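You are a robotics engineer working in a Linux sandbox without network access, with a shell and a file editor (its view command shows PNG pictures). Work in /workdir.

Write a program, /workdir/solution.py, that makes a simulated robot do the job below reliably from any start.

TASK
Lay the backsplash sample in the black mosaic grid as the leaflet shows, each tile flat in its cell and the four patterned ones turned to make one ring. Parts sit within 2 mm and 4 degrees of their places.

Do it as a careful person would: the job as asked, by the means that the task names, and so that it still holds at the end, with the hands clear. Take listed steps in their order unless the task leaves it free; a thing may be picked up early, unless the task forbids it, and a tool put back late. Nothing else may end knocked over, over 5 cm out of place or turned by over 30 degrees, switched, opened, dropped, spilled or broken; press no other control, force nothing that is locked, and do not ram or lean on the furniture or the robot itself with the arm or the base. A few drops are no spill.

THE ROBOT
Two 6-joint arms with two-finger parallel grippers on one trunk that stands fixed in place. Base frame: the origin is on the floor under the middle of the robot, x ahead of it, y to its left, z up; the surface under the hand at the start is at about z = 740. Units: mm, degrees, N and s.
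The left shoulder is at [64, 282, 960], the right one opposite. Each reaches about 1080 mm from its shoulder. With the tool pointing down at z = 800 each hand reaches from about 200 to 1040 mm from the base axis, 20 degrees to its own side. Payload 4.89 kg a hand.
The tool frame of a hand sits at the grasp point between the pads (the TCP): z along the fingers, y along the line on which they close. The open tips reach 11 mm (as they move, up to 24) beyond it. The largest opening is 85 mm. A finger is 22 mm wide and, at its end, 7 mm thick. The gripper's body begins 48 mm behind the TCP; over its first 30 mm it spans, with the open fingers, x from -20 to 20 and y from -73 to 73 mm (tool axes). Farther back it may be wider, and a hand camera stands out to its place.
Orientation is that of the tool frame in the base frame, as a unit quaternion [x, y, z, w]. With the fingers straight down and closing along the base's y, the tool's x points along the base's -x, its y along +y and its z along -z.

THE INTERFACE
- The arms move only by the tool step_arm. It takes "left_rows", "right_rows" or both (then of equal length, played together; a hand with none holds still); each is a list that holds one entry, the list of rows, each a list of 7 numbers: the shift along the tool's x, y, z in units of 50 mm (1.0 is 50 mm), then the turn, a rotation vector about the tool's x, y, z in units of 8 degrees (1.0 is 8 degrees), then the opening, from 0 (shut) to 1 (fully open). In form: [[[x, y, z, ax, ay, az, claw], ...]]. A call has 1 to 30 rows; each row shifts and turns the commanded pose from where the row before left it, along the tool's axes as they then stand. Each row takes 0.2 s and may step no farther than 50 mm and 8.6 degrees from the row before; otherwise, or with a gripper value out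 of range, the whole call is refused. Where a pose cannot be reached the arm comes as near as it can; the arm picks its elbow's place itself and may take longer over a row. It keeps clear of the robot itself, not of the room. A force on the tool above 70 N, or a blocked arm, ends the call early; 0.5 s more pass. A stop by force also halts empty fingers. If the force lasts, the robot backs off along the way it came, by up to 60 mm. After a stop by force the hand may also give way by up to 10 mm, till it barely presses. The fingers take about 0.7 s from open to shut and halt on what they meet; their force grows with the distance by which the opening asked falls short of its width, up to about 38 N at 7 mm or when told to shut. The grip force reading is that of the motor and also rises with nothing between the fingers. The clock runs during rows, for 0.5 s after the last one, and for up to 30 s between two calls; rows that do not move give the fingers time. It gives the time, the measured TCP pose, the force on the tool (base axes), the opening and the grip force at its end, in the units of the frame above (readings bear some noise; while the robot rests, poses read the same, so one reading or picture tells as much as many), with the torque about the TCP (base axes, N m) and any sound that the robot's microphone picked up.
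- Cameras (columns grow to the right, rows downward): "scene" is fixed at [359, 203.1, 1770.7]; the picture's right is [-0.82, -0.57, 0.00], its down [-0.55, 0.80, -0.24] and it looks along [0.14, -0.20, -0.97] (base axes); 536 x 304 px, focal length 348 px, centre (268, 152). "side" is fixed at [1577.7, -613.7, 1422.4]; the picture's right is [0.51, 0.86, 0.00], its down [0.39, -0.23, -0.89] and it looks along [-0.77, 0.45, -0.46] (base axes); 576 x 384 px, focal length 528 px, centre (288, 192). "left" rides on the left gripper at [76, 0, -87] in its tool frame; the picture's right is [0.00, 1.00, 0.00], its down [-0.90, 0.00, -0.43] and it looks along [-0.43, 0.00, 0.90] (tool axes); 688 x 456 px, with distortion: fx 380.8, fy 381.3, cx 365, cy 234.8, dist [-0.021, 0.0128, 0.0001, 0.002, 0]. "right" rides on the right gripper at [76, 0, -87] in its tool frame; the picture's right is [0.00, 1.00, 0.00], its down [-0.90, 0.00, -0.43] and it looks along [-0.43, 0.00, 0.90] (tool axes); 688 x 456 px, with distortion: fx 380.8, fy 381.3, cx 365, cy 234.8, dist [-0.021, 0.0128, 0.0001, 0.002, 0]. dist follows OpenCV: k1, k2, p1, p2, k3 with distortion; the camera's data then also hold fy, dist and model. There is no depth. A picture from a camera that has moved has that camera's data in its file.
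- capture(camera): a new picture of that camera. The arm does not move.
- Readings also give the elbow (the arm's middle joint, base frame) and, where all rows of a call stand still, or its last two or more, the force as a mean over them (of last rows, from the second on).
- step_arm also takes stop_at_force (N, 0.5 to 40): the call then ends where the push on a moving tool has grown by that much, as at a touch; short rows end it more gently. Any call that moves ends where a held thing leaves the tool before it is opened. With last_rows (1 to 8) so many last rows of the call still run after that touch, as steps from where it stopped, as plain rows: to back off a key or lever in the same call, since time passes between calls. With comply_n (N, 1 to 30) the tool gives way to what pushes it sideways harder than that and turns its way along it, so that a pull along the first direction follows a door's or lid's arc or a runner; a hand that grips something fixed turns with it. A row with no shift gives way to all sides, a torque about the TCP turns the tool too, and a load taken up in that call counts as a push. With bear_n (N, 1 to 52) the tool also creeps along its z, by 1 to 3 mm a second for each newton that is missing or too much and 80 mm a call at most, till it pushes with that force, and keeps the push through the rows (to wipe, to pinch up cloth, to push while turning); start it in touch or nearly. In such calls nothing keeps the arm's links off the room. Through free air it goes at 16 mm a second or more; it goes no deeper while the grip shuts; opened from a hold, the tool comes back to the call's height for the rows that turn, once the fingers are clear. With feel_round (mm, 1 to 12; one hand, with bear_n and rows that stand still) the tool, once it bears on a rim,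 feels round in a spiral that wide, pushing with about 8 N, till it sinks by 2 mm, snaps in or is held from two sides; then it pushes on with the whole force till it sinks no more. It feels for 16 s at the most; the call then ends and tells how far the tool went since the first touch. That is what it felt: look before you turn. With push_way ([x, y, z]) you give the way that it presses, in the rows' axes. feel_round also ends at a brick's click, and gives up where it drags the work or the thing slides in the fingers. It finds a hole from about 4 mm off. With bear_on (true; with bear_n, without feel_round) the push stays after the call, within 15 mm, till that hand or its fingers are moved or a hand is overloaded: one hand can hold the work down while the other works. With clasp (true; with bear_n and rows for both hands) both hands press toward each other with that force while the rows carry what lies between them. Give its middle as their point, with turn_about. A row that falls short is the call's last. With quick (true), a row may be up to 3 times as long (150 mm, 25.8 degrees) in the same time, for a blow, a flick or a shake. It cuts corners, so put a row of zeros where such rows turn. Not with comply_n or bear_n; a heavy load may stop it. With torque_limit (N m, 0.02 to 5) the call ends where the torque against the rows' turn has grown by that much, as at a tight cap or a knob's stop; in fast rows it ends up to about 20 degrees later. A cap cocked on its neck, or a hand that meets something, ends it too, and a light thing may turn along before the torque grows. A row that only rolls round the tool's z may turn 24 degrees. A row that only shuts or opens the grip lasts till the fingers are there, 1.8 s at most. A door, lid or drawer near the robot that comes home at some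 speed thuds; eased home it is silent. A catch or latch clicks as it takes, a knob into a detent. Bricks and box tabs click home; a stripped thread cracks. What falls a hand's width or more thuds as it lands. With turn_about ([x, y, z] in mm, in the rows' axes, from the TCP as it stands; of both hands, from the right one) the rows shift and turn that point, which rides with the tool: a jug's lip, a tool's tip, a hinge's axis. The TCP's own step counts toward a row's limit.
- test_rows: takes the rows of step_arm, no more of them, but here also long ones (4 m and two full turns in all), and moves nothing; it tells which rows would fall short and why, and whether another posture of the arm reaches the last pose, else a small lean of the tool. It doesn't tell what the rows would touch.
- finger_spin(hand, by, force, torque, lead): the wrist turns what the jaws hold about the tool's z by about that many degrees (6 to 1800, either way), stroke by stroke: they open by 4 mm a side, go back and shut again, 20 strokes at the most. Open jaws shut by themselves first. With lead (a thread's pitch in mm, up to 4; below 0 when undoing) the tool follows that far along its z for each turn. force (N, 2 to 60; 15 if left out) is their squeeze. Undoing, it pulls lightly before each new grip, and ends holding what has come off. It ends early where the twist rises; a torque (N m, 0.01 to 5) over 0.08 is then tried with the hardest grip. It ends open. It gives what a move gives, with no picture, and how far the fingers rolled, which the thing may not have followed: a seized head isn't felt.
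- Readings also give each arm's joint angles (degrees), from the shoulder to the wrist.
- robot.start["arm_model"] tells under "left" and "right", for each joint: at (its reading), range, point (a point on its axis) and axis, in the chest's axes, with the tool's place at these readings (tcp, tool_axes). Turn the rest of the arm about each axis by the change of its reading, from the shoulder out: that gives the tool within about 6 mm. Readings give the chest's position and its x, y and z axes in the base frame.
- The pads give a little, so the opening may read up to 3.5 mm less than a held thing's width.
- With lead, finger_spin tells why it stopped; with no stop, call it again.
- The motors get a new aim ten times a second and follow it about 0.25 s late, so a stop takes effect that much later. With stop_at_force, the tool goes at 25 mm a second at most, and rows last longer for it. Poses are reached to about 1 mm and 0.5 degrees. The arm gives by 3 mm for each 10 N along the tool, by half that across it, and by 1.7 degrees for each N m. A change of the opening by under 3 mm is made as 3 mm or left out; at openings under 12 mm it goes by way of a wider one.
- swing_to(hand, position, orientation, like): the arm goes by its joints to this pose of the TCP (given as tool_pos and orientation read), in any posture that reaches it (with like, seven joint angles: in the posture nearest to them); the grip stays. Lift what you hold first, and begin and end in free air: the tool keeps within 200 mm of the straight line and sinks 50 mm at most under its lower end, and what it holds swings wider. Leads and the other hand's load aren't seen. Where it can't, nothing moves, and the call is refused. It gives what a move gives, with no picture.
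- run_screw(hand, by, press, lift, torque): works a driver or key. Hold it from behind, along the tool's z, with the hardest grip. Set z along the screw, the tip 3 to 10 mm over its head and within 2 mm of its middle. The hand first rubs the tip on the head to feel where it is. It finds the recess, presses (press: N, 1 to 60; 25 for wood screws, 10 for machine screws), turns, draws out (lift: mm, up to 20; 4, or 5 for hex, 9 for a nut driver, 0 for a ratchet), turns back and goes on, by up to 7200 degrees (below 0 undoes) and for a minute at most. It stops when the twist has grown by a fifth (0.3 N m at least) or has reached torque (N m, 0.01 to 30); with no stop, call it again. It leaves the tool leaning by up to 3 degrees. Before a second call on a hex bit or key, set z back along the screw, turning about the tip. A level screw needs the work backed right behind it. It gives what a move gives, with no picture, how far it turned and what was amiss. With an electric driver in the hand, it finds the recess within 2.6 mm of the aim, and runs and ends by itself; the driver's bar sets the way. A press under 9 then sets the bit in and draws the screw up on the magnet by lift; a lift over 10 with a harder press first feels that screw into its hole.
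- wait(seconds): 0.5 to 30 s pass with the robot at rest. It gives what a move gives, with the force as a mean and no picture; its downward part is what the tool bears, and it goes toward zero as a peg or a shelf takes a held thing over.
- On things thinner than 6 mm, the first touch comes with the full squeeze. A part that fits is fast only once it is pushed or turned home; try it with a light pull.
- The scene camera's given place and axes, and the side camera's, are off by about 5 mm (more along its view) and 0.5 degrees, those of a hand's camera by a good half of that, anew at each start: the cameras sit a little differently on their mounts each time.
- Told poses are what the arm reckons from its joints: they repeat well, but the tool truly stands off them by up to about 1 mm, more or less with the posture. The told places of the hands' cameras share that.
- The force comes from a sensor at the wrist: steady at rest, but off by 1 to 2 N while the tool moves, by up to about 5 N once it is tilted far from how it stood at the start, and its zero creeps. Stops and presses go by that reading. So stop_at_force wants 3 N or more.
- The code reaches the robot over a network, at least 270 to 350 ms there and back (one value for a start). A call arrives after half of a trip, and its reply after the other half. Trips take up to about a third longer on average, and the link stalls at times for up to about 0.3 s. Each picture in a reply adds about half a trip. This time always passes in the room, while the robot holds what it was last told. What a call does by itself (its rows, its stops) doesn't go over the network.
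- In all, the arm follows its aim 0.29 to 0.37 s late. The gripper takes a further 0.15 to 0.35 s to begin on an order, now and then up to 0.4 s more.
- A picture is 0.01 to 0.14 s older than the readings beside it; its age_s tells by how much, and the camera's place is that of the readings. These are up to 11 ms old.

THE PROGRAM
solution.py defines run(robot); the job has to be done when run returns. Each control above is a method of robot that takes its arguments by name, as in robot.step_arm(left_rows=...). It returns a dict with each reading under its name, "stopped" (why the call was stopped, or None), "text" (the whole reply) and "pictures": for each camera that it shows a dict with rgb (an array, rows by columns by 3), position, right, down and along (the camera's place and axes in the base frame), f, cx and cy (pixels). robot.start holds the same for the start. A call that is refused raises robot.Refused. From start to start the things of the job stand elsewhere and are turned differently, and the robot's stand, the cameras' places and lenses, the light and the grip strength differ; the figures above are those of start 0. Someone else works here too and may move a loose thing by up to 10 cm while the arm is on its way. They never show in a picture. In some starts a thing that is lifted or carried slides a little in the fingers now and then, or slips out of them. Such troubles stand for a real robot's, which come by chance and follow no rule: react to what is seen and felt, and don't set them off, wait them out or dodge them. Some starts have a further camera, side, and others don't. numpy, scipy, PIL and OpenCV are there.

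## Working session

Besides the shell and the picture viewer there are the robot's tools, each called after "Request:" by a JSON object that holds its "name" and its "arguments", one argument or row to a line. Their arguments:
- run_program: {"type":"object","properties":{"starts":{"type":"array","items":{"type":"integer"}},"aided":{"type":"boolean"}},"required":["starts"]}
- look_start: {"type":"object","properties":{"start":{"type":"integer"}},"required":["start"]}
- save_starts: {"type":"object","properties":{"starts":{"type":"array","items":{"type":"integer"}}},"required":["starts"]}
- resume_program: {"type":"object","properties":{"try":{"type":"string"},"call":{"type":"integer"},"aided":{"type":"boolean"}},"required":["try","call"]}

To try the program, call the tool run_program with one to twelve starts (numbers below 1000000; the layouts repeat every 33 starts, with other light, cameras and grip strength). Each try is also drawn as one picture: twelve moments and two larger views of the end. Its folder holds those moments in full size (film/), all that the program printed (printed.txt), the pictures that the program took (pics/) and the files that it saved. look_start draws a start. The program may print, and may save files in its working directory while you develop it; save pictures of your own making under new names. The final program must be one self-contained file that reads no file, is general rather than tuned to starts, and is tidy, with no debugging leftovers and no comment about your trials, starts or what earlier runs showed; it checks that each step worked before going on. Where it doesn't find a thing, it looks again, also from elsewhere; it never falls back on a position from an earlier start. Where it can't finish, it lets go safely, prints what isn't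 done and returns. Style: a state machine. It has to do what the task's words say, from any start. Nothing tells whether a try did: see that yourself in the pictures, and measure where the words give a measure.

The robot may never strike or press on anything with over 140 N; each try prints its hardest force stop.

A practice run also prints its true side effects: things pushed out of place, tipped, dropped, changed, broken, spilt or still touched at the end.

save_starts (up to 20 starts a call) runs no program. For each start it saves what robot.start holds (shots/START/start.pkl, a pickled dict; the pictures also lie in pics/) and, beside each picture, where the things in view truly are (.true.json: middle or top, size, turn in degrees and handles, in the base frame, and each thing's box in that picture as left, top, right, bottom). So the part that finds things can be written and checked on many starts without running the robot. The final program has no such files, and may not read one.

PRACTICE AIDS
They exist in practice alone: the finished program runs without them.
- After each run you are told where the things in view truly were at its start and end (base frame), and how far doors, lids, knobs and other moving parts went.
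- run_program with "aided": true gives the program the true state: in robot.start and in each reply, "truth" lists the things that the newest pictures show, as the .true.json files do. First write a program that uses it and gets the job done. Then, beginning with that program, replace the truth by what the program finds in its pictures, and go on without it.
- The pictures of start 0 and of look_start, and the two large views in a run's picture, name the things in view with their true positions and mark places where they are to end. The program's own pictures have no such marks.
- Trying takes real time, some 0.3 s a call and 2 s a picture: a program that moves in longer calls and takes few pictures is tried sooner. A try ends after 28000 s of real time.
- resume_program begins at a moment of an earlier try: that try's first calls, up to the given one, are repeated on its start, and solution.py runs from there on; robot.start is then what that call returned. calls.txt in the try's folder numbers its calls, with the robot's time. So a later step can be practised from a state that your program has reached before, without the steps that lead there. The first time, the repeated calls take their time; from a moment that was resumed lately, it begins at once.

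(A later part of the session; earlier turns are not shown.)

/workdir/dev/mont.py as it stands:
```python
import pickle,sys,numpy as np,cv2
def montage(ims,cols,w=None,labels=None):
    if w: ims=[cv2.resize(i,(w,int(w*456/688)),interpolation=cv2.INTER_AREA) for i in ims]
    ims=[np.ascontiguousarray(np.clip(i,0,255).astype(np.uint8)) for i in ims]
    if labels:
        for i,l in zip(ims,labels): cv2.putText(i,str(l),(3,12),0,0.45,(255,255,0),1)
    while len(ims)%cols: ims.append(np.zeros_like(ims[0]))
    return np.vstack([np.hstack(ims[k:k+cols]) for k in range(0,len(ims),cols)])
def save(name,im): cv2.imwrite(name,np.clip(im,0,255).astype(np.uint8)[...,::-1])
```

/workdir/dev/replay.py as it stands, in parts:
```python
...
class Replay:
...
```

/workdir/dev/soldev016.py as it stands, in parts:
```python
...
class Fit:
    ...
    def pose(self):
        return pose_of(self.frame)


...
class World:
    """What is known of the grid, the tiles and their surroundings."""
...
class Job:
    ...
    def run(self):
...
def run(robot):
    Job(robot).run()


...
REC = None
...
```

```bash
cd /workdir/dev; cat parts/60_plan*
```

```text
# ------------------------------------------------------------------ planning

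FINGER_HALF, FINGER_THICK = 11.0, 7.5
GRIP_DEPTH, LEAST_DEPTH = 7.0, 4.8
HOVER = 58.0            # of the TCP over a grasp, for a look at the tile
PRESS_HOVER = 30.0      # of the shut fingers over a tile, before and after a slide
CARRY_Z = TABLE_Z + 72  # of the TCP with a load
SHOVE_GAP = 8.0         # between the fingers and the grid before a push
LOW_TOP = TABLE_Z + 36  # tiles and grid stay below this
MARGINS = (6.0, -2.0, -10.0)    # round the arm's ample balls; the later ones where there is no other way
AJAR = 72.0             # the opening of an empty hand on its way


@dataclass
class Grasp:
    arm: Arm
    tile: Tile
    key: tuple          # side, quarter turns against the tile, shift along the fingers' width
    aim: np.ndarray
    opening: float
    cost: float

    @property
    def held(self):
        """The tile in the tool's frame."""
        return np.linalg.inv(tool_frame(self.aim)) @ frame_of(self.tile.pose)


@dataclass
class Carry:
    """Take a tile to a cell or, if that is None, to a place on the bench."""
    grasp: Grasp
    cell: int
    target: np.ndarray  # the tile's frame there


@dataclass
class Drag:
    """Slide a tile, or with None the grid, under the shut fingers."""
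    arm: Arm
    tile: Tile
    key: tuple
    aim: np.ndarray     # where the fingers bear on it
    shift: np.ndarray


@dataclass
class Shove:
    """Push the grid by one of its sides, with both open fingers."""
    arm: Arm
    key: tuple
    aim: np.ndarray     # where the fingers stand beside it
    shift: np.ndarray


def shifted(pose, xy):
    return pose + np.r_[xy, 0, 0, 0, 0]


def touching(aims):
    """The aims at which the lowest part of the shut fingers, not the TCP, is at these aims' places."""
    aims = np.array(aims, float)
    tips = np.array([(x, y, tip_length(0)) for x in (-11, 11) for y in (-7, 7)])
    corners = np.einsum("...ij,kj->...ki", axes_of(aims), tips)
    weights = np.exp(-corners[..., 2:])
    aims[..., :3] -= (weights * corners).sum(-2) / weights.sum(-2)
    return aims


class Planner:
    def __init__(self, world, arms):
        self.world, self.arms = world, arms
        self.margin = MARGINS[0]

    def without(self, tiles, plan, *arguments):
        """What a plan gives with some tiles out of the way."""
        known, self.world.tiles = self.world.tiles, [t for t in self.world.tiles if t not in tiles]
        result = plan(*arguments)
        self.world.tiles = known
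        return result

    # -- what the arms can do

    def leeway(self, arm, aims, width, load=None):
        """For each aim the reach to spare and the arm's room; `load` is a kind and its held frame."""
        aims = np.asarray(aims, float)
        spare, centres, radii = arm.posture(aims, width)
        room = (self.world.room.room_round(centres) - radii).min(1)
        room = np.minimum(room, (centres[:, :, 2] - radii - LOW_TOP)[:, radii > 23].min(1) + 6)
        if load:
            kind, held = load
            half = kind.size[1] / 2
            spots = apply(held, np.outer([-1, 0, 1], [kind.size[0] / 2 - half, 0, 0]))
            spots = aims[:, None, :3] + np.einsum("nij,kj->nki", axes_of(aims), spots)
            room = np.minimum(room, self.world.room.room_round(spots).min(1) - 1.3 * half)
        return spare - 4 - max(self.margin, 0), room - self.margin

    def ease(self, arm, aims, width, rise, load=None):
        """How well the arm can come down on each aim; below 0 if it can't."""
        aims = arm.unwound(aims)
        column = np.concatenate([moved(aims, z=k * rise) for k in (0, 0.5, 1)])
        return np.minimum(*self.leeway(arm, column, width, load)).reshape(3, -1).min(0)

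    def route(self, arm, goal, width, load=None):
        """Aims that lead the arm clear of everything to a goal, as short and low as may be."""
        start, goal = arm.aim, arm.unwound(goal)
        spare, room = self.leeway(arm, [start, goal], width, load)
        least_spare, least_room = min(spare.min(), 0) - 3, min(room.min() - 1, 12)

        def length(way):
            steps = np.diff([start, *way], axis=0)
            return np.linalg.norm(steps[:, :3] * [1, 1, 3 if load else 1], axis=1).sum()

        ways = [[goal], [np.r_[start[:3], goal[3:]], goal], [np.r_[goal[:3], start[3:]], goal]]
        middle, low = (start + goal) / 2, max(start[2], goal[2])
        for z in {low, low + 50, low + 120, max(low, 1080), max(low, 1180)}:
            ways += [[at_height(start, z), goal], [at_height(goal, z), goal],
                     [at_height(start, z), at_height(goal, z), goal]]
            for x, y in itertools.product((-240, -120, -50, 0, 50, 120, 240), repeat=2):
                via = at_height(moved(middle, x, y), z)
                first, last = np.r_[via[:3], start[3:]], np.r_[via[:3], goal[3:]]
                ways += [[via, goal], [first, last, goal], [at_height(start, z), first, last, goal],
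                         [first, last, at_height(goal, z), goal]]
        for way in sorted(ways, key=lambda way: round(length(way)) + 5 * len(way)):
            aims = between([start, *way], 15, 6 * DEG)
            spare, room = self.leeway(arm, aims, width, load)
            ends = np.minimum(np.arange(len(aims)), np.arange(len(aims))[::-1])
            if spare.min() >= least_spare and (room >= np.minimum(least_room + ends, max(least_room, 8))).all():
                yield way

    def viewpoints(self, arm, point, distances, other_eye=None):
        """Aims from which the hand's camera has a point in the middle of its picture, the best first;
        if another picture's eye is given, only those that show the point from a different side."""
        point = np.asarray(point, float)
        bearing = arm.bearing(point)
        options = np.array(list(itertools.product(distances, range(-150, 151, 30), (0, 15, 30, 45, -15))), float)
        aims = np.array([np.r_[point, lean * DEG * heading(bearing), bearing + turn * DEG] for _, turn, lean in options])
        axes, distance = axes_of(aims), options[:, 0]
        sight = axes @ [-np.sin(15 * DEG), 0, np.cos(15 * DEG)]
        eyes = point - distance[:, None] * sight
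        aims[:, :3] = eyes - axes @ arm.lens[:3, 3]
        aims = arm.unwound(aims)
        spare, room = self.leeway(arm, aims, OPEN)
        good = (spare > 15) & (room > 15) & (aims[:, 2] > LOW_TOP + 40) & (aims[:, 0] > 280)
        if other_eye is not None:
            good &= sight @ unit(point - other_eye) < np.cos(22 * DEG)
        cost = (distance * (1 + 1.5 * (1 + sight[:, 2])) + 15 * np.abs(aims[:, 5] - arm.aim[5])
                + 60 * np.hypot(*aims[:, 3:5].T))
        return [aims[k] for k in np.argsort(cost) if good[k] and not self.world.room.hidden(eyes[k], point[None])[0]]

    # -- taking a tile

    def bite(self, tile, quarter, along):
        """Where the fingers find room beside a tile: aim, opening and cost; None if they don't."""
        yaw, width = tile.pose[5] + quarter * 90 * DEG, tile.kind.size[1]
        middle = tile.pose[:2] + along * heading(yaw)
        top = tile.top(middle + np.outer([-1, 1], width / 2 * heading(yaw + 90 * DEG))).min()
        best = None
        for play in (6.0, 4.5, 3.2, 2.3):
            one = patch((-FINGER_HALF - 2, FINGER_HALF + 2), (width / 2, width / 2 + FINGER_THICK + play + min(play, 3)))
            under = self.world.floor(middle + turned(np.vstack([one, -one]), yaw), tile).max()
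            tips = max(top - GRIP_DEPTH, under + 0.3)
            cost = 3 * (6 - play) + 0.5 * abs(along) + 12 * (tips - top + GRIP_DEPTH)
            if top - tips >= LEAST_DEPTH and (best is None or cost < best[2]):
                best = np.r_[middle, tips + tip_length(width), 0, 0, yaw], width + 2 * play, cost
            if tips == top - GRIP_DEPTH:
                break
        return best

    def grasps(self, tile, arms=None, margin=0.0):
        """The ways to take a tile, the best first."""
        arms = [arm for arm in arms or self.arms if np.linalg.norm(tile.pose[:2] - arm.base[:2]) < 950 - margin]
        square = tile.kind.size[0] == tile.kind.size[1]
        found = []
        for quarter, along in itertools.product((0, 1) if square else (0,), (0, 7, -7) if square else (0, 12, -12, 22, -22)):
            bite = self.bite(tile, quarter, along) if arms else None
            for arm in arms if bite else ():
                aim, opening, cost = bite
                aims = arm.unwound([aim, aim + [0, 0, 0, 0, 0, np.pi]])
                ease = np.minimum(self.ease(arm, aims, opening, HOVER), self.ease(arm, moved(aims, z=HOVER), AJAR, 0))
                for half in (0, 1):
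                    key = (arm.side, quarter + 2 * half, along * (1 - 2 * half))
                    if ease[half] >= margin:
                        found.append(Grasp(arm, tile, key, aims[half], opening, cost + max(0, 30 - ease[half])))
        return sorted(found, key=lambda grasp: grasp.cost)

    def untried_grasps(self, tile):
        return [grasp for grasp in self.grasps(tile) if not self.world.tried(grasp.key, tile.pose)]

    def regrasp(self, grasp):
        """The same grasp on a tile that has been measured anew."""
        return next((new for new in self.grasps(grasp.tile, [grasp.arm], -4) if new.key == grasp.key), None)

    # -- laying it

    def best_seat(self, arm, kind, held, cell, yaw, margin=0.0):
        """The cost and the tile's frame of the best way to hold it in a cell, for a hand that comes with this yaw."""
        frames = [self.world.cell(cell) @ frame_of([0, 0, 0, 0, 0, 2 * np.pi * k / kind.turns])
                  for k in range(kind.turns)]
        aims = arm.unwound([aim_of(frame @ np.linalg.inv(held)) for frame in frames])
        options = []
        for frame, aim, ease in zip(frames, aims, self.ease(arm, aims, kind.size[1] + 10, HOVER - 10, (kind, held))):
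            fingers = frame[:2, 3] + np.outer([-1, 1], (kind.size[1] / 2 + 6) * heading(aim[5] + 90 * DEG))
            crowded = self.world.floor(fingers).max() > GRID_Z + GRID_RIDGE + 1
            if ease >= margin:
                options.append((max(0, 30 - ease) + 3 * abs(aim[5] - yaw) + 8 * crowded, frame))
        return min(options, key=lambda option: option[0], default=None)

    def lowest(self, aim, width):
        """The least height of the TCP at which the fingertips stay clear of what lies below."""
        one = patch((-FINGER_HALF, FINGER_HALF), (width / 2 + 0.5, width / 2 + FINGER_THICK))
        under = self.world.floor(aim[:2] + turned(np.vstack([one, -one]), aim[5])).max()
        return under + tip_length(width) + FINGER_HALF * np.hypot(*aim[3:5])

    def best_carry(self, grasps, cell):
        """The cost and the plan of the best way to bring a tile to a cell with one of these grasps."""
        best = (np.inf, None)
        for grasp in grasps:
            if grasp.cost < best[0]:
                seat = self.best_seat(grasp.arm, grasp.tile.kind, grasp.held, cell, grasp.aim[5])
                cost = grasp.cost + seat[0] if seat else np.inf
                if cost < best[0]:
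                    best = (cost, Carry(grasp, cell, seat[1]))
        return best

    def reach(self, arm, cell, shifts=((0, 0),)):
        """How easily an arm could lay a tile in a cell after each of these shifts of the grid."""
        kind, seat = PLAN[cell][0], pose_of(self.world.cell(cell))
        z = seat[2] + kind.size[2] / 2 - GRIP_DEPTH + tip_length(kind.size[1])
        yaws = seat[5] + np.arange(0, 360, 90 if kind.size[0] == kind.size[1] else 180) * DEG
        aims = [[*(seat[:2] + shift), z, 0, 0, yaw] for shift in shifts for yaw in yaws]
        return self.ease(arm, aims, kind.size[1] + 10, HOVER - 10).reshape(len(shifts), -1).max(1)

    def servers(self, cells):
        """The arms that can lay a tile in one of these cells."""
        return [arm for arm in self.arms if any(self.reach(arm, cell)[0] >= 0 for cell in cells)]

    # -- making a tile available

    def gaps(self, points, things):
        return np.min([gap_to(points, pose, size) for pose, size in things], 0)

    def is_free(self, kind, pose):
        return self.gaps(outline(pose, pose[5], kind.size), self.world.things()).min() > 8

    def places(self, tile, near, avoid=(), gap=20.0):
        """Free poses for a tile on the bench, the nearest first."""
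        room, things = self.world.room, self.world.things(tile) + list(avoid)
        xy = room.xy[::2, ::2][room.usable[::2, ::2] > tile.kind.size[1] / 2 + 2]
        xy = xy[self.gaps(xy, things) > tile.kind.size[1] / 2 + gap]
        yaws = self.world.grid[5] + np.arange(0, 360, 30) * DEG
        for spot in xy[np.argsort(np.linalg.norm(xy - near[:2], axis=1))]:
            edges = spot + turned(outline((0, 0), 0, tile.kind.size, 12), yaws[:, None])
            free = (self.gaps(edges, things).min(1) > gap) & (room.usable[room.index(edges)].min(1) > 0)
            for yaw in sorted(yaws[free], key=lambda yaw: abs(wrap(yaw - near[5]))):
                yield lying(tile.kind, spot, yaw)

    def grasps_at(self, tile, pose, arms, margin):
        """The grasps that there would be on a tile if it lay at this pose."""
        grasps = self.without([tile], self.grasps, Tile(tile.kind, pose, 0.0), arms, margin)
        return [grasp for grasp in grasps if grasp.cost < 26 and abs(grasp.key[2]) < 10]

    def resting_place(self, arm, tile, held, takers, avoid=()):
        """A tile's frame on the bench, where this arm can put it and one of the takers can take it."""
        for gap in (20.0, 14.0):
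            for pose in self.places(tile, tile.pose, avoid, gap):
                if all(min(np.linalg.norm(pose[:2] - a.base[:2]) for a in group) < 905 for group in ([arm], takers)):
                    aim = aim_of(frame_of(pose) @ np.linalg.inv(held))
                    if (self.ease(arm, [aim], AJAR, HOVER, (tile.kind, held))[0] >= 5
                            and self.grasps_at(tile, pose, takers, 10)):
                        return frame_of(pose)
        return None

    def presses(self, tile):
        """The ways to put a fingertip on a tile, the best first: arm, key (side, spot and lean) and aim."""
        xs, ys = ((0.0, off, -off) for off in np.maximum(np.array(tile.kind.size[:2]) / 2 - 9, 7))
        options = np.array(list(itertools.product(xs, ys, (0, 15, 26, 34, 42, 50), range(-60, 61, 15),
                                                  (0, 45, -45, 90, -90, 160, -160))))
        spots, (lean, swing, turn) = options[:, :2], options[:, 2:].T
        xy, found = tile.pose[:2] + turned(spots, tile.pose[5]), []
        for arm in self.arms:
            way = np.arctan2(*(tile.pose[:2] - arm.base[:2])[::-1]) + swing * DEG
            aims = np.c_[xy, tile.top(xy), (lean * DEG)[:, None] * heading(way), way + turn * DEG]
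            aims = arm.unwound(touching(aims))
            ease = self.ease(arm, aims, 0, PRESS_HOVER)
            cost = (lean + 20 * (np.abs(spots) > 7).sum(1) + np.abs(swing) / 4 + np.abs(turn) / 20
                    + 2 * np.maximum(0, 20 - ease))
            found += [(cost[k], arm, (arm.side, *options[k, :3]), aims[k]) for k in np.flatnonzero(ease >= 0)]
        return [(arm, key, aim) for _, arm, key, aim in sorted(found, key=lambda press: press[0])
                if not self.world.tried(key, tile.pose)]

    def drag(self, tile, shift, presses):
        """A slide by the best press that allows it. A liner that goes sideways tends to roll unless it is
        pressed on its rear edge."""
        if tile.kind is LINER:
            crosswise = unit(shift) @ heading(tile.pose[5] + 90 * DEG)
            rear = [press for press in presses if press[1][2] * crosswise < -1.5]
            presses = rear[:40] + [press for press in presses if press[1][2] == 0]
        return next((Drag(arm, tile, key, aim, shift) for arm, key, aim in presses[:80]
                     if self.ease(arm, np.linspace(aim, moved(aim, *shift), 6), 0, PRESS_HOVER).min() >= 0), None)

    def lanes(self, tile, takers, avoid):
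        """Straight slides that end where a tile can be taken: the shift and the tiles in the way."""
        room, edge = self.world.room, outline(tile.pose, tile.pose[5], tile.kind.size, 8)
        steps, found = np.arange(0, 270, 10.0), []
        others = [t for t in self.world.tiles if t is not tile]
        for way in heading(np.arange(0, 360, 10) * DEG):
            swept = edge + steps[:, None, None] * way
            gaps = np.array([gap_to(swept, pose, size).min(1) for pose, size in self.world.things(tile)])
            tight = gaps < np.minimum(gaps[:, :1] - 1, 6)
            standing = room.top[room.index(swept)]
            hemmed = ((standing > 0) & (standing < LOW_TOP + 15)).sum(1)
            inland = room.usable[room.index(swept.mean(1))]
            for k in range(2, len(steps)):
                if tight[0, k] or hemmed[k] > hemmed[0] or inland[k] < min(inland[0], 20):
                    break
                blockers = [t for t, close, gap in zip(others, tight[1:], gaps[1:]) if close[:k + 1].any()]
                pose = shifted(tile.pose, steps[k] * way)
                if len(blockers) > 2 or (avoid and self.gaps(swept[k], avoid).min() < 8):
                    continue
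                if self.without(blockers, self.grasps_at, tile, pose, takers, 12):
                    found.append((steps[k] * way, blockers))
                    break
        return sorted(found, key=lambda lane: 200 * len(lane[1]) + np.linalg.norm(lane[0]))

    def set_aside(self, tile, grasps, takers, avoid=()):
        """A carry to a free place on the bench."""
        for arm in self.arms:
            for grasp in [grasp for grasp in grasps if grasp.arm is arm][:2]:
                target = self.resting_place(arm, tile, grasp.held, takers, avoid)
                if target is not None:
                    return Carry(grasp, None, target)
        return None

    def free_up(self, tile, takers, avoid=(), depth=2):
        """A move that helps to bring a tile out of the zones, to where one of the takers can take it."""
        grasps = self.untried_grasps(tile)
        carry = self.set_aside(tile, grasps, takers, avoid)
        if carry:
            return carry
        presses = self.presses(tile)
        for shift, blockers in self.lanes(tile, takers if grasps else self.arms, avoid)[:8] if presses else ():
            drag = self.drag(tile, shift, presses)
            if drag and not blockers:
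                return drag
            if drag and depth:
                lane = [(shifted(tile.pose, share * shift), tile.kind.size) for share in np.linspace(0, 1, 9)]
                move = self.free_up(blockers[0], self.arms, [*avoid, *lane], depth - 1)
                if move:
                    return move
        return None

    def nudges(self, tile):
        """Short slides of a stray tile: into a cell that it nearly sits in, or to where the fingers find room."""
        world, kind = self.world, tile.kind
        for seat in (pose_of(world.cell(cell)) for cell in world.empty(kind)):
            off, turn = seat[:2] - tile.pose[:2], wrap(seat[5] - tile.pose[5], 2 * np.pi / kind.turns)
            if np.linalg.norm(off) < 20 and abs(turn) < 15 * DEG:
                yield off + 6 * unit(off)
        face = tile.pose[:2] + turned(patch(*[(-side / 2, side / 2) for side in kind.size[:2]]), tile.pose[5])
        support = world.floor(face, tile).max()
        for distance, way in itertools.product((14, 24, 36), heading(np.arange(0, 360, 30) * DEG)):
            under = np.array([world.floor(face + share * distance * way, tile).max() for share in (0.3, 0.6, 1)])
            pose = shifted(tile.pose, distance * way) * [1, 1, 0, 0, 0, 1]
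            pose[2] = under[-1] + kind.size[2] / 2
            inside = gap_to(pose[:2], world.grid, GRID_SIZE) < -20 or under[-1] == TABLE_Z
            if under.max() <= support and inside and self.grasps_at(tile, pose, self.arms, 5):
                yield distance * way

    def mend(self, tile, in_turn):
        """A move that helps to bring a stray tile into a cell or, if it isn't its turn, back on the bench."""
        grasps = self.untried_grasps(tile)
        carries = [self.best_carry(grasps, cell) for cell in self.world.empty(tile.kind) if in_turn]
        carry = min(carries, key=lambda option: option[0], default=(0, None))[1]
        carry = carry or self.set_aside(tile, grasps, self.arms)
        if carry:
            return carry
        presses = self.presses(tile)
        return next(filter(None, (self.drag(tile, shift, presses) for shift in self.nudges(tile))), None)

    # -- moving the grid

    def grid_ways(self):
        return heading(self.world.grid[5] + np.arange(4) * 90 * DEG)

    def free_run(self, way):
        """How far the grid can slide that way and still stand wholly on the bench, clear of what stands there."""
        grid, room, steps = self.world.grid, self.world.room, np.arange(0, 251, 5.0)
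        foot, rim = (outline(grid, grid[5], GRID_SIZE[:2] + more) + steps[:, None, None] * way for more in (-8, 10))
        amiss = (~room.firm[room.index(foot)]).sum(1) + (room.top[room.index(rim)] > 0).sum(1)
        return steps[np.argmax(np.r_[amiss > amiss[0], True]) - 1]

    def hook(self, shift):
        """A pull on the grid, by a rib of an empty cell."""
        way, options = unit(shift), []
        for cell in self.world.empty():
            kind, frame = PLAN[cell][0], self.world.cell(cell)
            half = np.abs(way @ frame[:2, :2]) @ kind.size[:2] / 2
            xy = frame[:2, 3] + way * max(half - FINGER_HALF - 3, 0)
            ahead, aside = turned(xy - self.world.grid[:2], -np.arctan2(way[1], way[0]))
            narrow = half < FINGER_HALF + 1
            for arm, turn in itertools.product(self.arms, (90, -90) if narrow else (0, 180)):
                yaw, key = np.arctan2(way[1], way[0]) + turn * DEG, (arm.side, "hook", cell, turn)
                aim = arm.unwound(touching([*xy, GRID_Z + GRID_FLOOR, 0, 0, yaw]))
                ease = self.ease(arm, np.linspace(aim, moved(aim, *shift), 4), 0, HOVER).min()
                if ease >= 0 and not self.world.tried(key, self.world.grid):
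                    cost = (3 * abs(aside) - ahead + 200 * (kind is LINER) + max(0, 40 - ease)
                            + 3 * abs(aim[5] - arm.aim[5]))
                    options.append((cost, Drag(arm, None, key, aim, shift + 4 * way)))
        return min(options, key=lambda option: option[0], default=(0, None))[1]

    def shove(self, shift):
        """A push on the middle of a side of the grid."""
        grid, way, options = self.world.grid, unit(shift), []
        half = np.abs(turned(way, -grid[5])) @ GRID_SIZE[:2] / 2
        xy = grid[:2] - (half + FINGER_HALF + SHOVE_GAP) * way
        for arm, turn in itertools.product(self.arms, (0, 180)):
            yaw, key = np.arctan2(way[1], way[0]) + turn * DEG, (arm.side, "shove", *np.round(way), turn)
            aim = arm.unwound([*xy, TABLE_Z + 4.5 + tip_length(OPEN), 0, 0, yaw])
            ease = self.ease(arm, np.linspace(aim, moved(aim, *shift), 4), OPEN, HOVER).min()
            if ease >= -6 and not self.world.tried(key, grid):
                options.append((5 * arm.parked + turn / 60 - min(ease, 30), Shove(arm, key, aim, shift + SHOVE_GAP * way)))
        return min(options, key=lambda option: option[0], default=(0, None))[1]

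    def lane(self, move):
        """The zones that a move of the grid needs, and the tiles that lie in them."""
        zones = [(shifted(self.world.grid, share * move.shift), GRID_SIZE) for share in (0.5, 1.05)]
        zones += [(move.aim, (2 * FINGER_HALF, OPEN + 30))] if isinstance(move, Shove) else []
        return zones, [tile for tile in self.world.tiles
                       if self.gaps(outline(tile.pose, tile.pose[5], tile.kind.size), zones).min() < 6]

    def better_places(self):
        """Shifts of the grid that bring more of the empty cells within reach, with the earlier cells counting more."""
        shifts = [np.zeros(2)] + [distance * way for way in self.grid_ways()
                                  for distance in np.arange(10, self.free_run(way) + 1, 5)]
        reach = np.transpose([np.max([self.reach(arm, cell, shifts) for arm in self.arms], 0)
                              for cell in self.world.empty()])
        better = [k for k in range(1, len(shifts)) if tuple(reach[k] >= 3) > tuple(reach[0] >= 0)]
        better.sort(key=lambda k: (tuple(reach[k] < 3), tuple(reach[k] < 8), np.linalg.norm(shifts[k])))
        return [shifts[k] for k in better]

    def bring_grid(self, urgent):
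        """A move toward a better place for the grid. A pull needs an empty cell, a push can wait till it is urgent."""
        for shift in self.better_places()[:12]:
            move = self.shove(shift) or self.hook(shift)
            if isinstance(move, Shove) and not urgent:
                return None
            if move:
                zones, blockers = self.lane(move)
                move = self.free_up(blockers[0], self.arms, zones) if blockers else move
            if move:
                return move
        return None

    def way_back(self, shift):
        """A push that takes the grid back by a part of this shift; the one away from the robot comes last."""
        for self.margin, way in itertools.product(MARGINS, sorted(self.grid_ways(), key=lambda way: way[0])):
            distance = min(shift @ way, self.free_run(way))
            move = self.shove(distance * way) if distance > 12 else None
            if move:
                return move
        return None

    # -- the next move

    def next_move(self, kind):
        """What to do next toward laying the tiles of this kind; None if there is no way."""
        for self.margin in MARGINS:
            mends = (self.mend(tile, tile.kind is kind) for tile in list(self.world.tiles) if tile.stray)
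            move = next(filter(None, mends), None) or self.move_for(kind)
            if move:
                return move
        return None

    def move_for(self, kind):
        world = self.world
        cells = [cell for cell in world.empty(kind) if self.servers([cell])]
        if not all(self.servers([cell]) for cell in world.empty()):
            move = self.bring_grid(urgent=not cells)
            if move:
                return move
        tiles = [tile for tile in world.loose(kind) if not tile.stray]
        if not tiles or not cells:
            return None
        options = [[self.best_carry(grasps, cell) for cell in cells] for grasps in map(self.untried_grasps, tiles)]
        pairs = zip(*linear_sum_assignment([[min(cost, 1e4) for cost, _ in row] for row in options]))
        direct = [options[t][c] for t, c in pairs if options[t][c][1]]
        if direct:
            return min(direct, key=lambda option: option[0] + 100 * option[1].grasp.arm.parked)[1]
        moves = (self.free_up(tile, self.servers(cells)) for tile in sorted(tiles, key=lambda tile: tile.pose[0]))
        return next(filter(None, moves), None)
```

```bash
cd /workdir/dev; cat parts/70_job*
```

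```text
# ------------------------------------------------------------------- the job

STATIONS = ((455, 1245, -14 * DEG), (490, 1280, 25 * DEG))   # x, z and lean for a look at the bench
MOST_STEPS, MOST_TROUBLES, MOST_SURVEYS = 500, 45, 3
SURE = 2.5      # a tile's place in more doubt than this wants a closer look


class NoWay(Trouble):
    """An arm can't get to a place; it has not moved."""


class Job:
    """A state machine: each state is a method that gives the next one."""

    def __init__(self, robot):
        self.robot, readings = robot, dict(robot.start)
        self.arms = [Arm(robot, side, readings) for side in ("left", "right")]
        self.arm = self.arms[1]
        self.world = self.planner = self.move = self.load = None
        self.stations, self.close_views, self.surveyed_grid, self.surveys = [], [], None, 0
        self.unsearched = []
        self.displaced = np.zeros(2)    # by how much the hands have moved the grid

    def run(self):
        state, troubles = self.survey, 0
        for _ in range(MOST_STEPS):
            try:
                state = state()
            except (Trouble, self.robot.Refused) as trouble:
                print(f"{state.__name__}: {trouble}")
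                troubles += 1
                state = self.recover if troubles <= MOST_TROUBLES else None
            if state is None:
                break
        self.finish()

    # -- moving and looking

    def held_on(self, stopped):
        """Checks, after a move, that it ran through and that the load is still there."""
        if self.load and stopped:
            self.arm.grip(0)
        if self.load and self.arm.width < self.load.tile.kind.size[1] - 5:
            raise Trouble(f"the {self.load.tile.kind.name} tile left the hand")
        if stopped:
            raise Trouble(f"the {self.arm.side} arm was stopped: {stopped}")

    def travel(self, goal):
        arm, load = self.arm, self.load and (self.load.tile.kind, self.load.held)
        ways = self.planner.route(arm, goal, arm.width if load else max(arm.width, arm.opening), load)
        way = next((way for way in itertools.islice(ways, 6) if arm.can_follow(way)), None)
        if way is None:
            raise NoWay(f"the {arm.side} arm has no way to {np.round(goal[:3])}")
        arm.parked = False
        self.held_on(arm.move(*way, step=25.0 if load else 45.0))

    def park(self, arm):
        if not arm.parked:
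            self.arm = arm
            self.travel(arm.rest)
            arm.parked = True

    def go(self, arm, goal, opening=None):
        """Brings an arm to a goal, with the other one out of its way."""
        for other in self.arms:
            if other is not arm:
                self.park(other)
        self.arm = arm
        if opening is not None:
            arm.opening = opening
        self.travel(goal)

    def view_of(self, point, distances, other_eye=None):
        """A picture of a place, by the arm at work if it can."""
        arms = [self.arm] if self.load else sorted(self.arms, key=lambda arm: arm is not self.arm)
        for some, arm in itertools.product((distances, np.add(distances, 200)), arms):
            for aim in self.planner.viewpoints(arm, point, some, other_eye)[:3]:
                try:
                    self.go(arm, aim, None if self.load else AJAR)
                except NoWay:
                    continue
                view = arm.look()
                view.blockers += [self.load.solid(view)] if self.load else []
                return view
        raise Trouble(f"no camera gets a view of {np.round(point)}")

    def find_grid_again(self):
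        """Finds the grid after it has been moved."""
        for distances in ((260, 320), (400, 480)):
            if self.world.seek_grid(self.view_of(self.world.grid[:3], distances)):
                return
        raise Trouble("the grid does not show")

    def lose(self, tile, near):
        """Gives a tile up for lost, to be sought near a place first."""
        self.world.tiles = [other for other in self.world.tiles if other is not tile]
        self.unsearched, self.world.examined = self.world.search_spots(near), []

    def review(self, tile):
        """Measures a loose tile from nearby."""
        tile.doubt = min(tile.doubt, SURE)
        if tile not in self.world.notice(self.view_of(tile.pose[:3], (220, 280, 350)), 750):
            self.lose(tile, tile.pose)

    # -- getting to know the bench

    def survey(self):
        """Takes pictures from high up, finds the grid in them and maps what stands round it."""
        self.surveys += 1
        for arm in self.arms:
            if self.planner:
                self.park(arm)
            arm.opening = OPEN
        move_both(self.arms, [at_height(arm.aim, max(arm.aim[2], 1150)) for arm in self.arms])
        self.stations, aside = [], 230 + 40 * (self.surveys - 1)
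        for x, z, lean in STATIONS:
            pictures = []
            for back, out in ((0, 0), (0, 80), (70, 0)):
                dx, dz = back * heading(lean + 25 * DEG)
                move_both(self.arms, [np.array([x - dx, arm.outward * (aside + out), z - dz, lean, 0, 0])
                                      for arm in self.arms])
                pictures.append([arm.look() for arm in self.arms])
            for arm, views in zip(self.arms, zip(*pictures)):
                self.stations.append((arm, views[0], apply(np.linalg.inv(views[0].frame), stereo_points(*views))))
        move_both(self.arms, [arm.rest for arm in self.arms])
        for arm in self.arms:
            arm.parked = True
        views = [view for _, view, _ in self.stations]
        score, grid = max((find_grid(view, AREA_LOW, AREA_HIGH) for view in views), key=lambda found: found[0])
        for arm in self.arms:
            colours = [bench_colour(view, grid) for own, view, _ in self.stations if own is arm]
            arm.bench = next((colour for colour in colours if colour is not None), None)
        if score < (0.45 if self.world else 0.7) or any(arm.bench is None for arm in self.arms):
            print("survey: the grid does not show")
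            return self.survey if self.surveys < MOST_SURVEYS else None
        if self.world is None:
            self.world = World(grid)
            self.planner = Planner(self.world, self.arms)
        self.world.set_grid(grid)
        self.surveyed_grid, self.world.attempts, self.world.examined = self.world.grid, [], []
        self.map_room()
        return self.calibrate

    def map_room(self):
        for arm, view, _ in self.stations:
            view.remount(arm.mount)
            view.bench = arm.bench
        points = trusted_points([apply(view.frame, cloud) for _, view, cloud in self.stations],
                                [view for _, view, _ in self.stations])
        self.world.room = Room(points, self.surveyed_grid, self.world.things()[1:])

    def calibrate(self):
        """Finds how a hand's camera truly sits, by looks at the grid from several sides."""
        arm = next((arm for arm in self.arms if not arm.calibrated), None)
        if arm is None:
            return self.take_stock
        world, fits, yaws = self.world, [], []
        for distance in (280, 200, 300, 220, 260, 240, 320, 210):
            options = self.planner.viewpoints(arm, world.grid[:3], np.array([0, 50, 110]) + distance)
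            if not options:
                break
            aim = max(options, key=lambda aim: min([70 * DEG] + [abs(wrap(aim[5] - yaw)) for yaw in yaws]))
            yaws.append(aim[5])
            try:
                self.go(arm, aim, OPEN)
            except NoWay:
                continue
            before, fit = world.grid, world.seek_grid(arm.look(), loose=8.0)
            if np.linalg.norm(world.grid[:2] - before[:2]) > 14:
                fits, yaws = [], yaws[-1:]
            fits += [fit] if fit else []
            if len(fits) == 4:
                break
        if len(fits) < 3:
            raise Trouble(f"the {arm.side} camera got too few views of the grid")
        mount, grid, miss = solve_mount(fits)
        if miss > 0.7:
            raise Trouble(f"the {arm.side} camera's views of the grid do not agree")
        arm.mount, arm.calibrated = mount, True
        world.set_grid(grid)
        self.close_views += [fit.edges[0].view for fit in fits]
        return self.calibrate

    def take_stock(self):
        """Finds the tiles and the free parts of the bench in the pictures so far."""
        world, views = self.world, [view for _, view, _ in self.stations]
        grid, world.grid, world.tiles = world.grid, self.surveyed_grid, []
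        self.map_room()
        for view in views:
            world.notice(view, 1150)
        self.map_room()
        world.grid = grid
        for view in self.close_views:
            world.notice(view)
        world.room.map_bench(views, [(self.surveyed_grid, GRID_SIZE)] + world.things())
        self.close_views, self.unsearched = [], world.search_spots()
        return self.choose

    # -- deciding and searching

    def choose(self):
        """Picks the next move toward the first of the leaflet's steps that is not done."""
        world = self.world
        if not world.empty():
            return self.inspect
        world.hints = [hint for hint in world.hints if hint[0] in world.missing()]
        if world.hints:
            return self.examine
        if world.missing() and self.unsearched:
            return self.search
        kind = PLAN[world.empty()[0]][0]
        self.move = self.planner.next_move(kind)
        if isinstance(self.move, Carry):
            return self.pick
        if self.move:
            return self.drag_tile if isinstance(self.move, Drag) and self.move.tile else self.move_grid
        if any(tile.doubt > SURE for tile in world.tiles):
            return self.look_closer
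        print(f"choose: no way to lay a {kind.name} tile")
        return self.survey if self.surveys < MOST_SURVEYS else None

    def look_closer(self):
        self.review(max(self.world.tiles, key=lambda tile: tile.doubt))
        return self.choose

    def search(self):
        """Looks at the next place where a missing tile may lie."""
        view = self.view_of(np.r_[self.unsearched.pop(0), TABLE_Z + 10], (370, 440))
        self.world.notice(view, 750)
        self.world.gather_hints(view)
        return self.choose

    def examine(self):
        """Follows the next hint, with close looks from two sides."""
        world = self.world
        kind, near = world.hints.pop(0)
        world.examined.append((kind, near))
        point = np.r_[near, GRID_Z + 10]
        first = self.view_of(point, (190, 250))
        if world.see_grid(first) is None and gap_to(near, world.grid, GRID_SIZE) < 0:
            self.find_grid_again()
        second = self.view_of(point, (190, 250), first.eye)
        world.see_grid(second, fixed=True)
        world.account_for(kind, near, [first, second])
        return self.choose

    # -- carrying a tile

    def confirm(self, tile, view):
        """Tells whether a tile still lies where it is to be taken, and looks for it if not."""
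        if tile.stray:
            self.world.see_grid(view)
            if self.world.see_stray(view, tile):
                return True
        elif tile in self.world.notice(view):
            return True
        if tile in self.world.tiles and not tile.stray:
            self.review(tile)
        else:
            self.lose(tile, tile.pose)
        return False

    def pick(self):
        """Measures a tile from just above it, grips it and lifts it."""
        grasp = self.move.grasp
        arm, tile, quarter = grasp.arm, grasp.tile, grasp.key[1]
        self.world.note(grasp.key, tile.pose)
        for _ in range(3):
            self.go(arm, moved(grasp.aim, z=HOVER), AJAR)
            grasp = self.confirm(tile, arm.look()) and self.planner.regrasp(grasp)
            if not grasp:
                return self.choose
            if arm.miss(grasp.aim) < 25:
                break
        arm.opening = grasp.opening
        arm.move(moved(grasp.aim, z=30), step=20.0)
        arm.settle(moved(grasp.aim, z=16), 1.0)
        short = arm.feel_down(grasp.aim[2])
        if short > 1.8 or arm.miss(grasp.aim) > 3:
            raise Trouble(f"the fingers stay {short:.1f} mm short of their grasp")
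        arm.grip(0)
        if abs(arm.width - tile.kind.size[1]) > 3.5:
            raise Trouble(f"the fingers shut to {arm.width:.1f} mm on the {tile.kind.name} tile")
        self.world.tiles.remove(tile)
        self.load = Load(tile, quarter, gripped(arm.tool, tile.pose, quarter))
        self.held_on(arm.move(at_height(arm.aim, max(arm.aim[2] + 15, CARRY_Z)), step=12.0))
        return self.carry

    def seat(self):
        """The aim that puts the load where it is to go; None if the arm can't bring it there."""
        arm, load, move = self.arm, self.load, self.move
        if move.cell is not None:
            seat = self.planner.best_seat(arm, load.tile.kind, load.held, move.cell, arm.aim[5], -6)
            move.target = seat and seat[1]
        return None if move.target is None else arm.unwound(aim_of(move.target @ np.linalg.inv(load.held)))

    def carry(self):
        """Brings the load over its place, and there measures both."""
        arm, load, world = self.arm, self.load, self.world
        for _ in range(5):
            aim = self.seat()
            if aim is None:
                break
            self.go(arm, at_height(aim, CARRY_Z))
            view = arm.look()
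            if not load.measure(view):
                raise Trouble(f"the {load.tile.kind.name} tile does not show between the fingers")
            view.blockers.append(load.solid(view))
            if self.move.cell is None:
                world.notice(view)
                if not self.planner.is_free(load.tile.kind, pose_of(self.move.target)):
                    break
            elif world.see_grid(view) is None:
                self.find_grid_again()
                continue
            aim = self.seat()
            if aim is not None and arm.miss(aim) < 8:
                return self.lay
        raise Trouble(f"the {load.tile.kind.name} tile can't be brought to its place")

    def lay(self):
        """Lowers the load as far as the fingers can go, and lets go of it."""
        arm, tile, move, world = self.arm, self.load.tile, self.move, self.world
        aim = self.seat()
        lowest = max(aim[2], self.planner.lowest(aim, tile.kind.size[1]) + 1.0)
        arm.settle(at_height(aim, max(lowest + 5, aim[2] + 13)), 0.7)
        self.held_on(None)
        short = arm.feel_down(lowest)
        self.held_on(None)
        if short > 2.5 and move.cell is not None:
            raise Trouble(f"the {tile.kind.name} tile stays {short:.1f} mm short of its place")
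        self.let_go()
        if move.cell is None:
            world.tiles.append(Tile(tile.kind, lying(tile.kind, move.target[:2, 3], pose_of(move.target)[5]), 3.0))
            return self.choose
        world.filled.add(move.cell)
        return self.check

    def let_go(self):
        arm, self.load = self.arm, None
        arm.grip(arm.width + 9)
        arm.rise(14)
        arm.opening = AJAR
        arm.rise(HOVER - 14)

    def check(self):
        """Looks whether the tile just laid sits in its cell."""
        view, cell = self.arm.look(), self.move.cell
        if self.world.see_grid(view) and self.world.sits(view, cell):
            return self.choose
        return self.question([cell])

    def question(self, cells):
        """Takes these cells for empty till a closer look tells more."""
        world = self.world
        world.filled -= set(cells)
        world.hints = [(PLAN[cell][0], world.cell(cell)[:2, 3]) for cell in cells]
        self.unsearched = world.search_spots(world.grid)
        return self.examine

    def put_back(self):
        """Brings a load that gives trouble back to the bench."""
        arm, load = self.arm, self.load
        target = self.planner.resting_place(arm, load.tile, load.held, self.arms)
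        target = frame_of(load.tile.pose) if target is None else target
        self.go(arm, at_height(aim_of(target @ np.linalg.inv(load.held)), CARRY_Z))
        return self.set_down

    def set_down(self):
        """Lowers the load on whatever lies below it, and lets go."""
        arm, load = self.arm, self.load
        arm.feel_down(self.planner.lowest(arm.aim, arm.width) + 1.0)
        self.lose(load.tile, arm.aim)
        self.let_go()
        return self.choose

    # -- sliding things

    def slide(self, move, force):
        """Presses the shut fingers on something and draws it along; tells how far they went."""
        arm, aim = move.arm, move.aim
        self.go(arm, moved(aim, z=PRESS_HOVER), 0.0)
        arm.grip(0)
        arm.settle(moved(aim, z=12), 1.5)
        off = arm.feel_down(aim[2] - 9) - 9
        if not -7 < off < 4.5:
            raise Trouble(f"the fingers meet nothing within {off:.1f} mm of the expected height")
        start, press = arm.aim, {"bear_n": force, "push_way": list(map(float, -UP @ arm.tool[:3, :3]))}
        stopped = arm.play(arm.still(3), **press)
        for _ in range(8):
            rest = start[:2] + move.shift - arm.aim[:2]
            if stopped or rest @ unit(move.shift) < 3:
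                break
            stopped = arm.play(arm.rows([moved(arm.aim, *rest)], 5.0)[:MOST_ROWS], **press)
        went = arm.aim[:2] - start[:2]
        arm.move(moved(arm.aim, *(-2 * unit(went)), 6), at_height(arm.aim, aim[2] + PRESS_HOVER), step=15.0)
        return went

    def push(self, move):
        """Sets the open fingers down beside the grid and pushes it along; tells how far it went."""
        arm, way = move.arm, unit(move.shift)
        self.go(arm, moved(move.aim, z=HOVER), OPEN)
        arm.settle(moved(move.aim, z=30), 1.5)
        if arm.feel_down(move.aim[2]) > 2.5:
            raise Trouble("the fingers don't get down beside the grid")
        arm.move(moved(move.aim, *move.shift), step=5.0, stop_at_force=35.0)
        clear = moved(arm.aim, *(-SHOVE_GAP * way))
        arm.move(clear, moved(clear, z=HOVER), step=15.0)
        return clear[:2] - move.aim[:2]

    def drag_tile(self):
        """Slides a tile to where it can be taken, or a stray one into its cell."""
        tile, world = self.move.tile, self.world
        if tile.doubt > SURE:
            self.review(tile)
            return self.choose
        world.note(self.move.key, tile.pose)
        went = self.slide(self.move, 5.0)
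        if tile.stray:
            self.lose(tile, tile.pose)
            world.hints.insert(0, (tile.kind, tile.pose[:2] + went / 2))
            return self.examine
        tile.pose, tile.doubt = shifted(tile.pose, went), 10.0
        view = self.view_of(shifted(tile.pose, -went / 2)[:3], (260, 330))
        if tile not in world.notice(view, 750):
            self.lose(tile, tile.pose)
        return self.choose

    def move_grid(self):
        """Pulls or pushes the grid, after a look at it and at its way."""
        move, world = self.move, self.world
        planned = world.grid
        world.note(move.key, planned)
        view = self.view_of(shifted(planned, move.shift / 2)[:3], (330, 400))
        if world.see_grid(view, 2.0) is None:
            self.find_grid_again()
        world.notice(view)
        before = world.grid
        off = before[:2] + turned(move.aim[:2] - planned[:2], before[5] - planned[5]) - move.aim[:2]
        if np.linalg.norm(off) > 6 or self.planner.lane(move)[1]:
            return self.choose
        move.aim = moved(move.aim, *off)
        world.grid = shifted(before, self.push(move) if isinstance(move, Shove) else self.slide(move, 11.0))
        try:
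            self.find_grid_again()
        finally:
            self.displaced += world.grid[:2] - before[:2]
        return self.choose

    # -- ending

    def inspect(self):
        """Looks the whole sample over once more."""
        world, unseen, amiss = self.world, self.world.filled - self.world.vouched, []
        world.tiles = []
        for _ in range(3):
            if unseen:
                view = self.view_of(np.mean([world.cell(cell)[:3, 3] for cell in unseen], 0), (330, 400))
                if world.see_grid(view, 2.0) is None:
                    self.find_grid_again()
                    continue
                verdicts = {cell: world.sits(view, cell) for cell in unseen}
                amiss += [cell for cell in unseen if verdicts[cell] is False]
                unseen = {cell for cell in unseen if verdicts[cell] is None}
        return self.question([*amiss, *unseen]) if amiss or unseen else self.return_grid

    def return_grid(self):
        """Pushes the grid back by as much as the hands have moved it."""
        self.move = self.planner.way_back(-self.displaced)
        return self.move_grid if self.move else None

    def recover(self):
        """Gets the hand up and clear after a step that went wrong."""
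        arm = self.arm
        if self.planner is None:
            return None
        if self.load and arm.width < self.load.tile.kind.size[1] - 5:
            self.lose(self.load.tile, arm.aim)
            self.load = None
        if self.load is None and arm.opening == 0 and arm.width > 4:
            arm.grip(arm.width + 9)
        if arm.aim[2] < CARRY_Z - 3:
            arm.move(at_height(arm.aim, CARRY_Z), step=12.0)
        if self.load is None:
            return self.choose if all(arm.calibrated for arm in self.arms) else self.calibrate
        self.load.troubles += 1
        return (self.carry, self.carry, self.put_back, self.put_back, self.set_down)[min(self.load.troubles, 5) - 1]

    def finish(self):
        """Lets go of any load, takes the hands away and tells how the job stands."""
        steps = [self.set_down] * bool(self.load) + [partial(self.park, arm) for arm in self.arms if self.planner]
        for step in steps:
            try:
                step()
            except (Trouble, self.robot.Refused) as trouble:
                print(f"finish: {trouble}")
        empty = self.world.empty() if self.world else range(len(PLAN))
        if empty:
            print("Not done: cells without their tile:", ", ".join(PLAN[cell][0].name for cell in empty))
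        else:
            print("Done: all tiles are laid.")
        if np.linalg.norm(self.displaced) > 40:
            print(f"Not done: the grid stands {np.linalg.norm(self.displaced):.0f} mm from its place.")


def run(robot):
    Job(robot).run()
```

```bash
cd /workdir/dev; cat replay.py dump.py ds.py; ls ../runs; ls cache | tr '\n' ' '; du -sh ../runs; df -h /workdir | tail -1
```

```text
import pickle,sys,glob,cv2,numpy as np
class End(Exception): pass
def pics(d): return sorted([f for f in glob.glob(d+'/pics/*.png') if not f.split('/')[-1].startswith('000_')],key=lambda f:int(f.split('/')[-1].split('_')[0]))
class Replay:
    replaying=True
    class Refused(Exception): pass
    def __init__(self,d,upto=None):
        self.start,self.calls=pickle.load(open(d+'/calls.pkl','rb')); self.k=0; self.files=iter(pics(d)); self.upto=upto or len(self.calls)
    def __getattr__(self,name):
        def call(**k):
            if self.k>=self.upto: raise End(f'end at {self.k}')
            n,a,r=self.calls[self.k]
            if n!=name: raise End(f'diverged at {self.k}: {name} vs {n}')
            self.k+=1
            return {**r,'pictures':{c:{**p,'rgb':cv2.imread(next(self.files))[...,::-1].copy()} for c,p in r['pictures'].items()}}
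        return call
def rdir(x): return x if '/' in x else sorted(glob.glob(f'/workdir/runs/*_start{x}'))[-1]
def replay(x,upto=None):
    import soldev; soldev.LOG.clear(); soldev.run(Replay(rdir(x),upto)); return soldev.JOB
if __name__=='__main__':
    import soldev
    replay(sys.argv[1],int(sys.argv[2]) if len(sys.argv)>2 else None); open('/workdir/dev/replay.txt','w').write('\n'.join(soldev.LOG))
# dump.py module rundir : samples of held / laid measurements from a replay
import sys, copy, pickle, importlib, numpy as np
from replay import Replay, rdir
S=importlib.import_module(sys.argv[1]); d=rdir(sys.argv[2]); OUT=[]
def vs(v):
    return dict(picture=dict(rgb=v.rgb.astype(np.uint8),f=v.focal[0],fy=v.focal[1],cx=v.centre[0]+.5,cy=v.centre[1]+.5,dist=v.dist,position=v.frame[:3,3],right=v.frame[:3,0],down=v.frame[:3,1],along=v.frame[:3,2]),tool=v.tool,width=S.JOB.arm.width,bench=v.bench)
def ws():
    w=S.JOB.world
    return dict(grid=w.grid.copy(),filled=set(w.filled),tiles=[(t.kind.name,t.pose.copy()) for t in w.tiles],truth=S.REC.truth,call=len(S.REC.calls))
m=S.Load.measure
def measure(l,view):
    e=dict(what='held',kind=l.tile.kind.name,quarter=l.quarter,held=l.held.copy(),view=vs(view),cell=S.JOB.move.cell,**ws()); ok=m(l,view); e['out']=l.held.copy(); OUT.append(e); return ok
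S.Load.measure=measure
sl=S.World.see_laid
def see_laid(w,views,cell,*a,**k):
    OUT.append(dict(what='laid',cell=cell,view=vs(views[0]),**ws())); return sl(w,views,cell,*a,**k)
S.World.see_laid=see_laid
S.run(Replay(d)); pickle.dump(OUT,open('cache/d_'+d.split('/')[-1]+'.pkl','wb')); print(d,len(OUT))
import pickle,glob,numpy as np,cv2
import sol as S
from sol import *
from mont import *
KN={k.name:k for k in KINDS}
def samples(what=None,pat='*'):
    for f in sorted(glob.glob(f'cache/d_{pat}.pkl')):
        for e in pickle.load(open(f,'rb')):
            if what in (None,e['what']):
                e['run']=f.split('start')[1][:-4]; yield e
def view(e):
    v=e['view']; return View(v['picture'],tool=v['tool'],width=v['width'],bench=v['bench'])
def world(e):
    w=World(e['grid']); w.filled=set(e['filled']); w.tiles=[Tile(KN[n],p,1) for n,p in e['tiles']]; return w
def truth(e,name,xyz,most=15):
    c=[t for t in e['truth'] or [] if name in t['name']]
    t=min(c,key=lambda t:np.linalg.norm(np.array(t['centre'])-xyz),default=None)
    return t if t and np.linalg.norm(np.array(t['centre'])-xyz)<most else None
def crop(v,pts,draw=(),k=3,m=25):
    px=v.project(pts); lo=np.maximum(px.min(0)-m,0).astype(int); hi=np.minimum(px.max(0)+m,v.grey.shape[::-1]).astype(int)
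    im=cv2.resize(v.rgb[lo[1]:hi[1],lo[0]:hi[0]].clip(0,255).astype(np.uint8),None,fx=k,fy=k,interpolation=cv2.INTER_CUBIC)
    for P,c in draw:
        for p in P: cv2.circle(im,tuple(np.round((p-lo+.5)*k-.5).astype(int)),1,c,-1)
    return im
def corners(frame,size):
    return apply(frame,np.array(list(itertools.product(*[(-s/2,s/2) for s in size]))))
002_start1
004_start1
005_start1
006_start30
007_start10
007_start4
008_start0
008_start12
009_start33
009_start35
009_start40
009_start41
009_start44
009_start46
009_start49
009_start50
009_start53
009_start54
009_start60
009_start61
010_start0
011_start0
012_start0
013_start0
014_start1
014_start17
014_start30
015_start2
015_start21
015_start28
015_start3
015_start30
015_start4
015_start6
015_start8
016_start21
016_start6
016_start9
d_015_start2.pkl d_015_start21.pkl d_015_start28.pkl d_015_start3.pkl d_015_start30.pkl d_015_start4.pkl d_015_start6.pkl d_015_start8.pkl st33.pkl st35.pkl st40.pkl st41.pkl st44.pkl st46.pkl st49.pkl st50.pkl st53.pkl st54.pkl st60.pkl st61.pkl v3.pkl v30.pkl v4.pkl v6.pkl w33.pkl w35.pkl w40.pkl w41.pkl w44.pkl w46.pkl w49.pkl w50.pkl w53.pkl w54.pkl w60.pkl w61.pkl 1.2G	../runs
/dev/vda        252G  3.6G   78G   5% /
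```

```bash
cd /workdir/dev; cat > dumpn.py <<'E'
# dumpn.py module rundir : views given to notice, with truth
import sys, copy, pickle, importlib, numpy as np
from replay import Replay, rdir
S=importlib.import_module(sys.argv[1]); d=sys.argv[2]; OUT=[]
def vs(v):
    return dict(picture=dict(rgb=v.rgb.astype(np.uint8),f=v.focal[0],fy=v.focal[1],cx=v.centre[0]+.5,cy=v.centre[1]+.5,dist=v.dist,position=v.frame[:3,3],right=v.frame[:3,0],down=v.frame[:3,1],along=v.frame[:3,2]),tool=v.tool,width=S.JOB.arm.width,bench=v.bench)
def ws():
    w=S.JOB.world
    return dict(grid=w.grid.copy(),filled=set(w.filled),tiles=[(t.kind.name,t.pose.copy()) for t in w.tiles],truth=S.REC.truth,call=len(S.REC.calls))
n=S.World.notice
def notice(w,view,reach=520.):
    e=dict(what='notice',view=vs(view),reach=reach,**ws()); out=n(w,view,reach); OUT.append(e); return out
S.World.notice=notice
S.run(Replay(d)); pickle.dump(OUT,open('cache/n_'+d.split('/')[-1]+'.pkl','wb')); print(d,len(OUT))
E
(for r in 21 6 9; do echo "soldev016 ../runs/016_start$r"; done; for r in 2 3 4 8 28 30; do echo "soldev015 ../runs/015_start$r"; done) | OMP_NUM_THREADS=1 timeout 570 xargs -P2 -L1 python3 dumpn.py 2>&1 | grep -v "^calls" | tail -30
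```

```text
../runs/016_start21 44
carry: the blue liner tile left the hand
carry: the blue liner tile left the hand
Done: all tiles are laid.
../runs/016_start9 58
carry: the patterned tile left the hand
carry: the patterned tile left the hand
carry: the patterned tile left the hand
lay: the right hand did not come to its place
choose: no way to lay a patterned tile
carry: the long white tile left the hand
carry: the blue liner tile left the hand
carry: the blue liner tile left the hand
carry: the blue liner tile left the hand
Done: all tiles are laid.
../runs/016_start6 94
lay: the blue liner tile stays 2.6 mm short of its place
Done: all tiles are laid.
../runs/015_start2 36
choose: no way to lay a long white tile
Done: all tiles are laid.
../runs/015_start3 34
Done: all tiles are laid.
../runs/015_start4 32
Done: all tiles are laid.
../runs/015_start8 36
Done: all tiles are laid.
../runs/015_start28 45
Done: all tiles are laid.
../runs/015_start30 33
```

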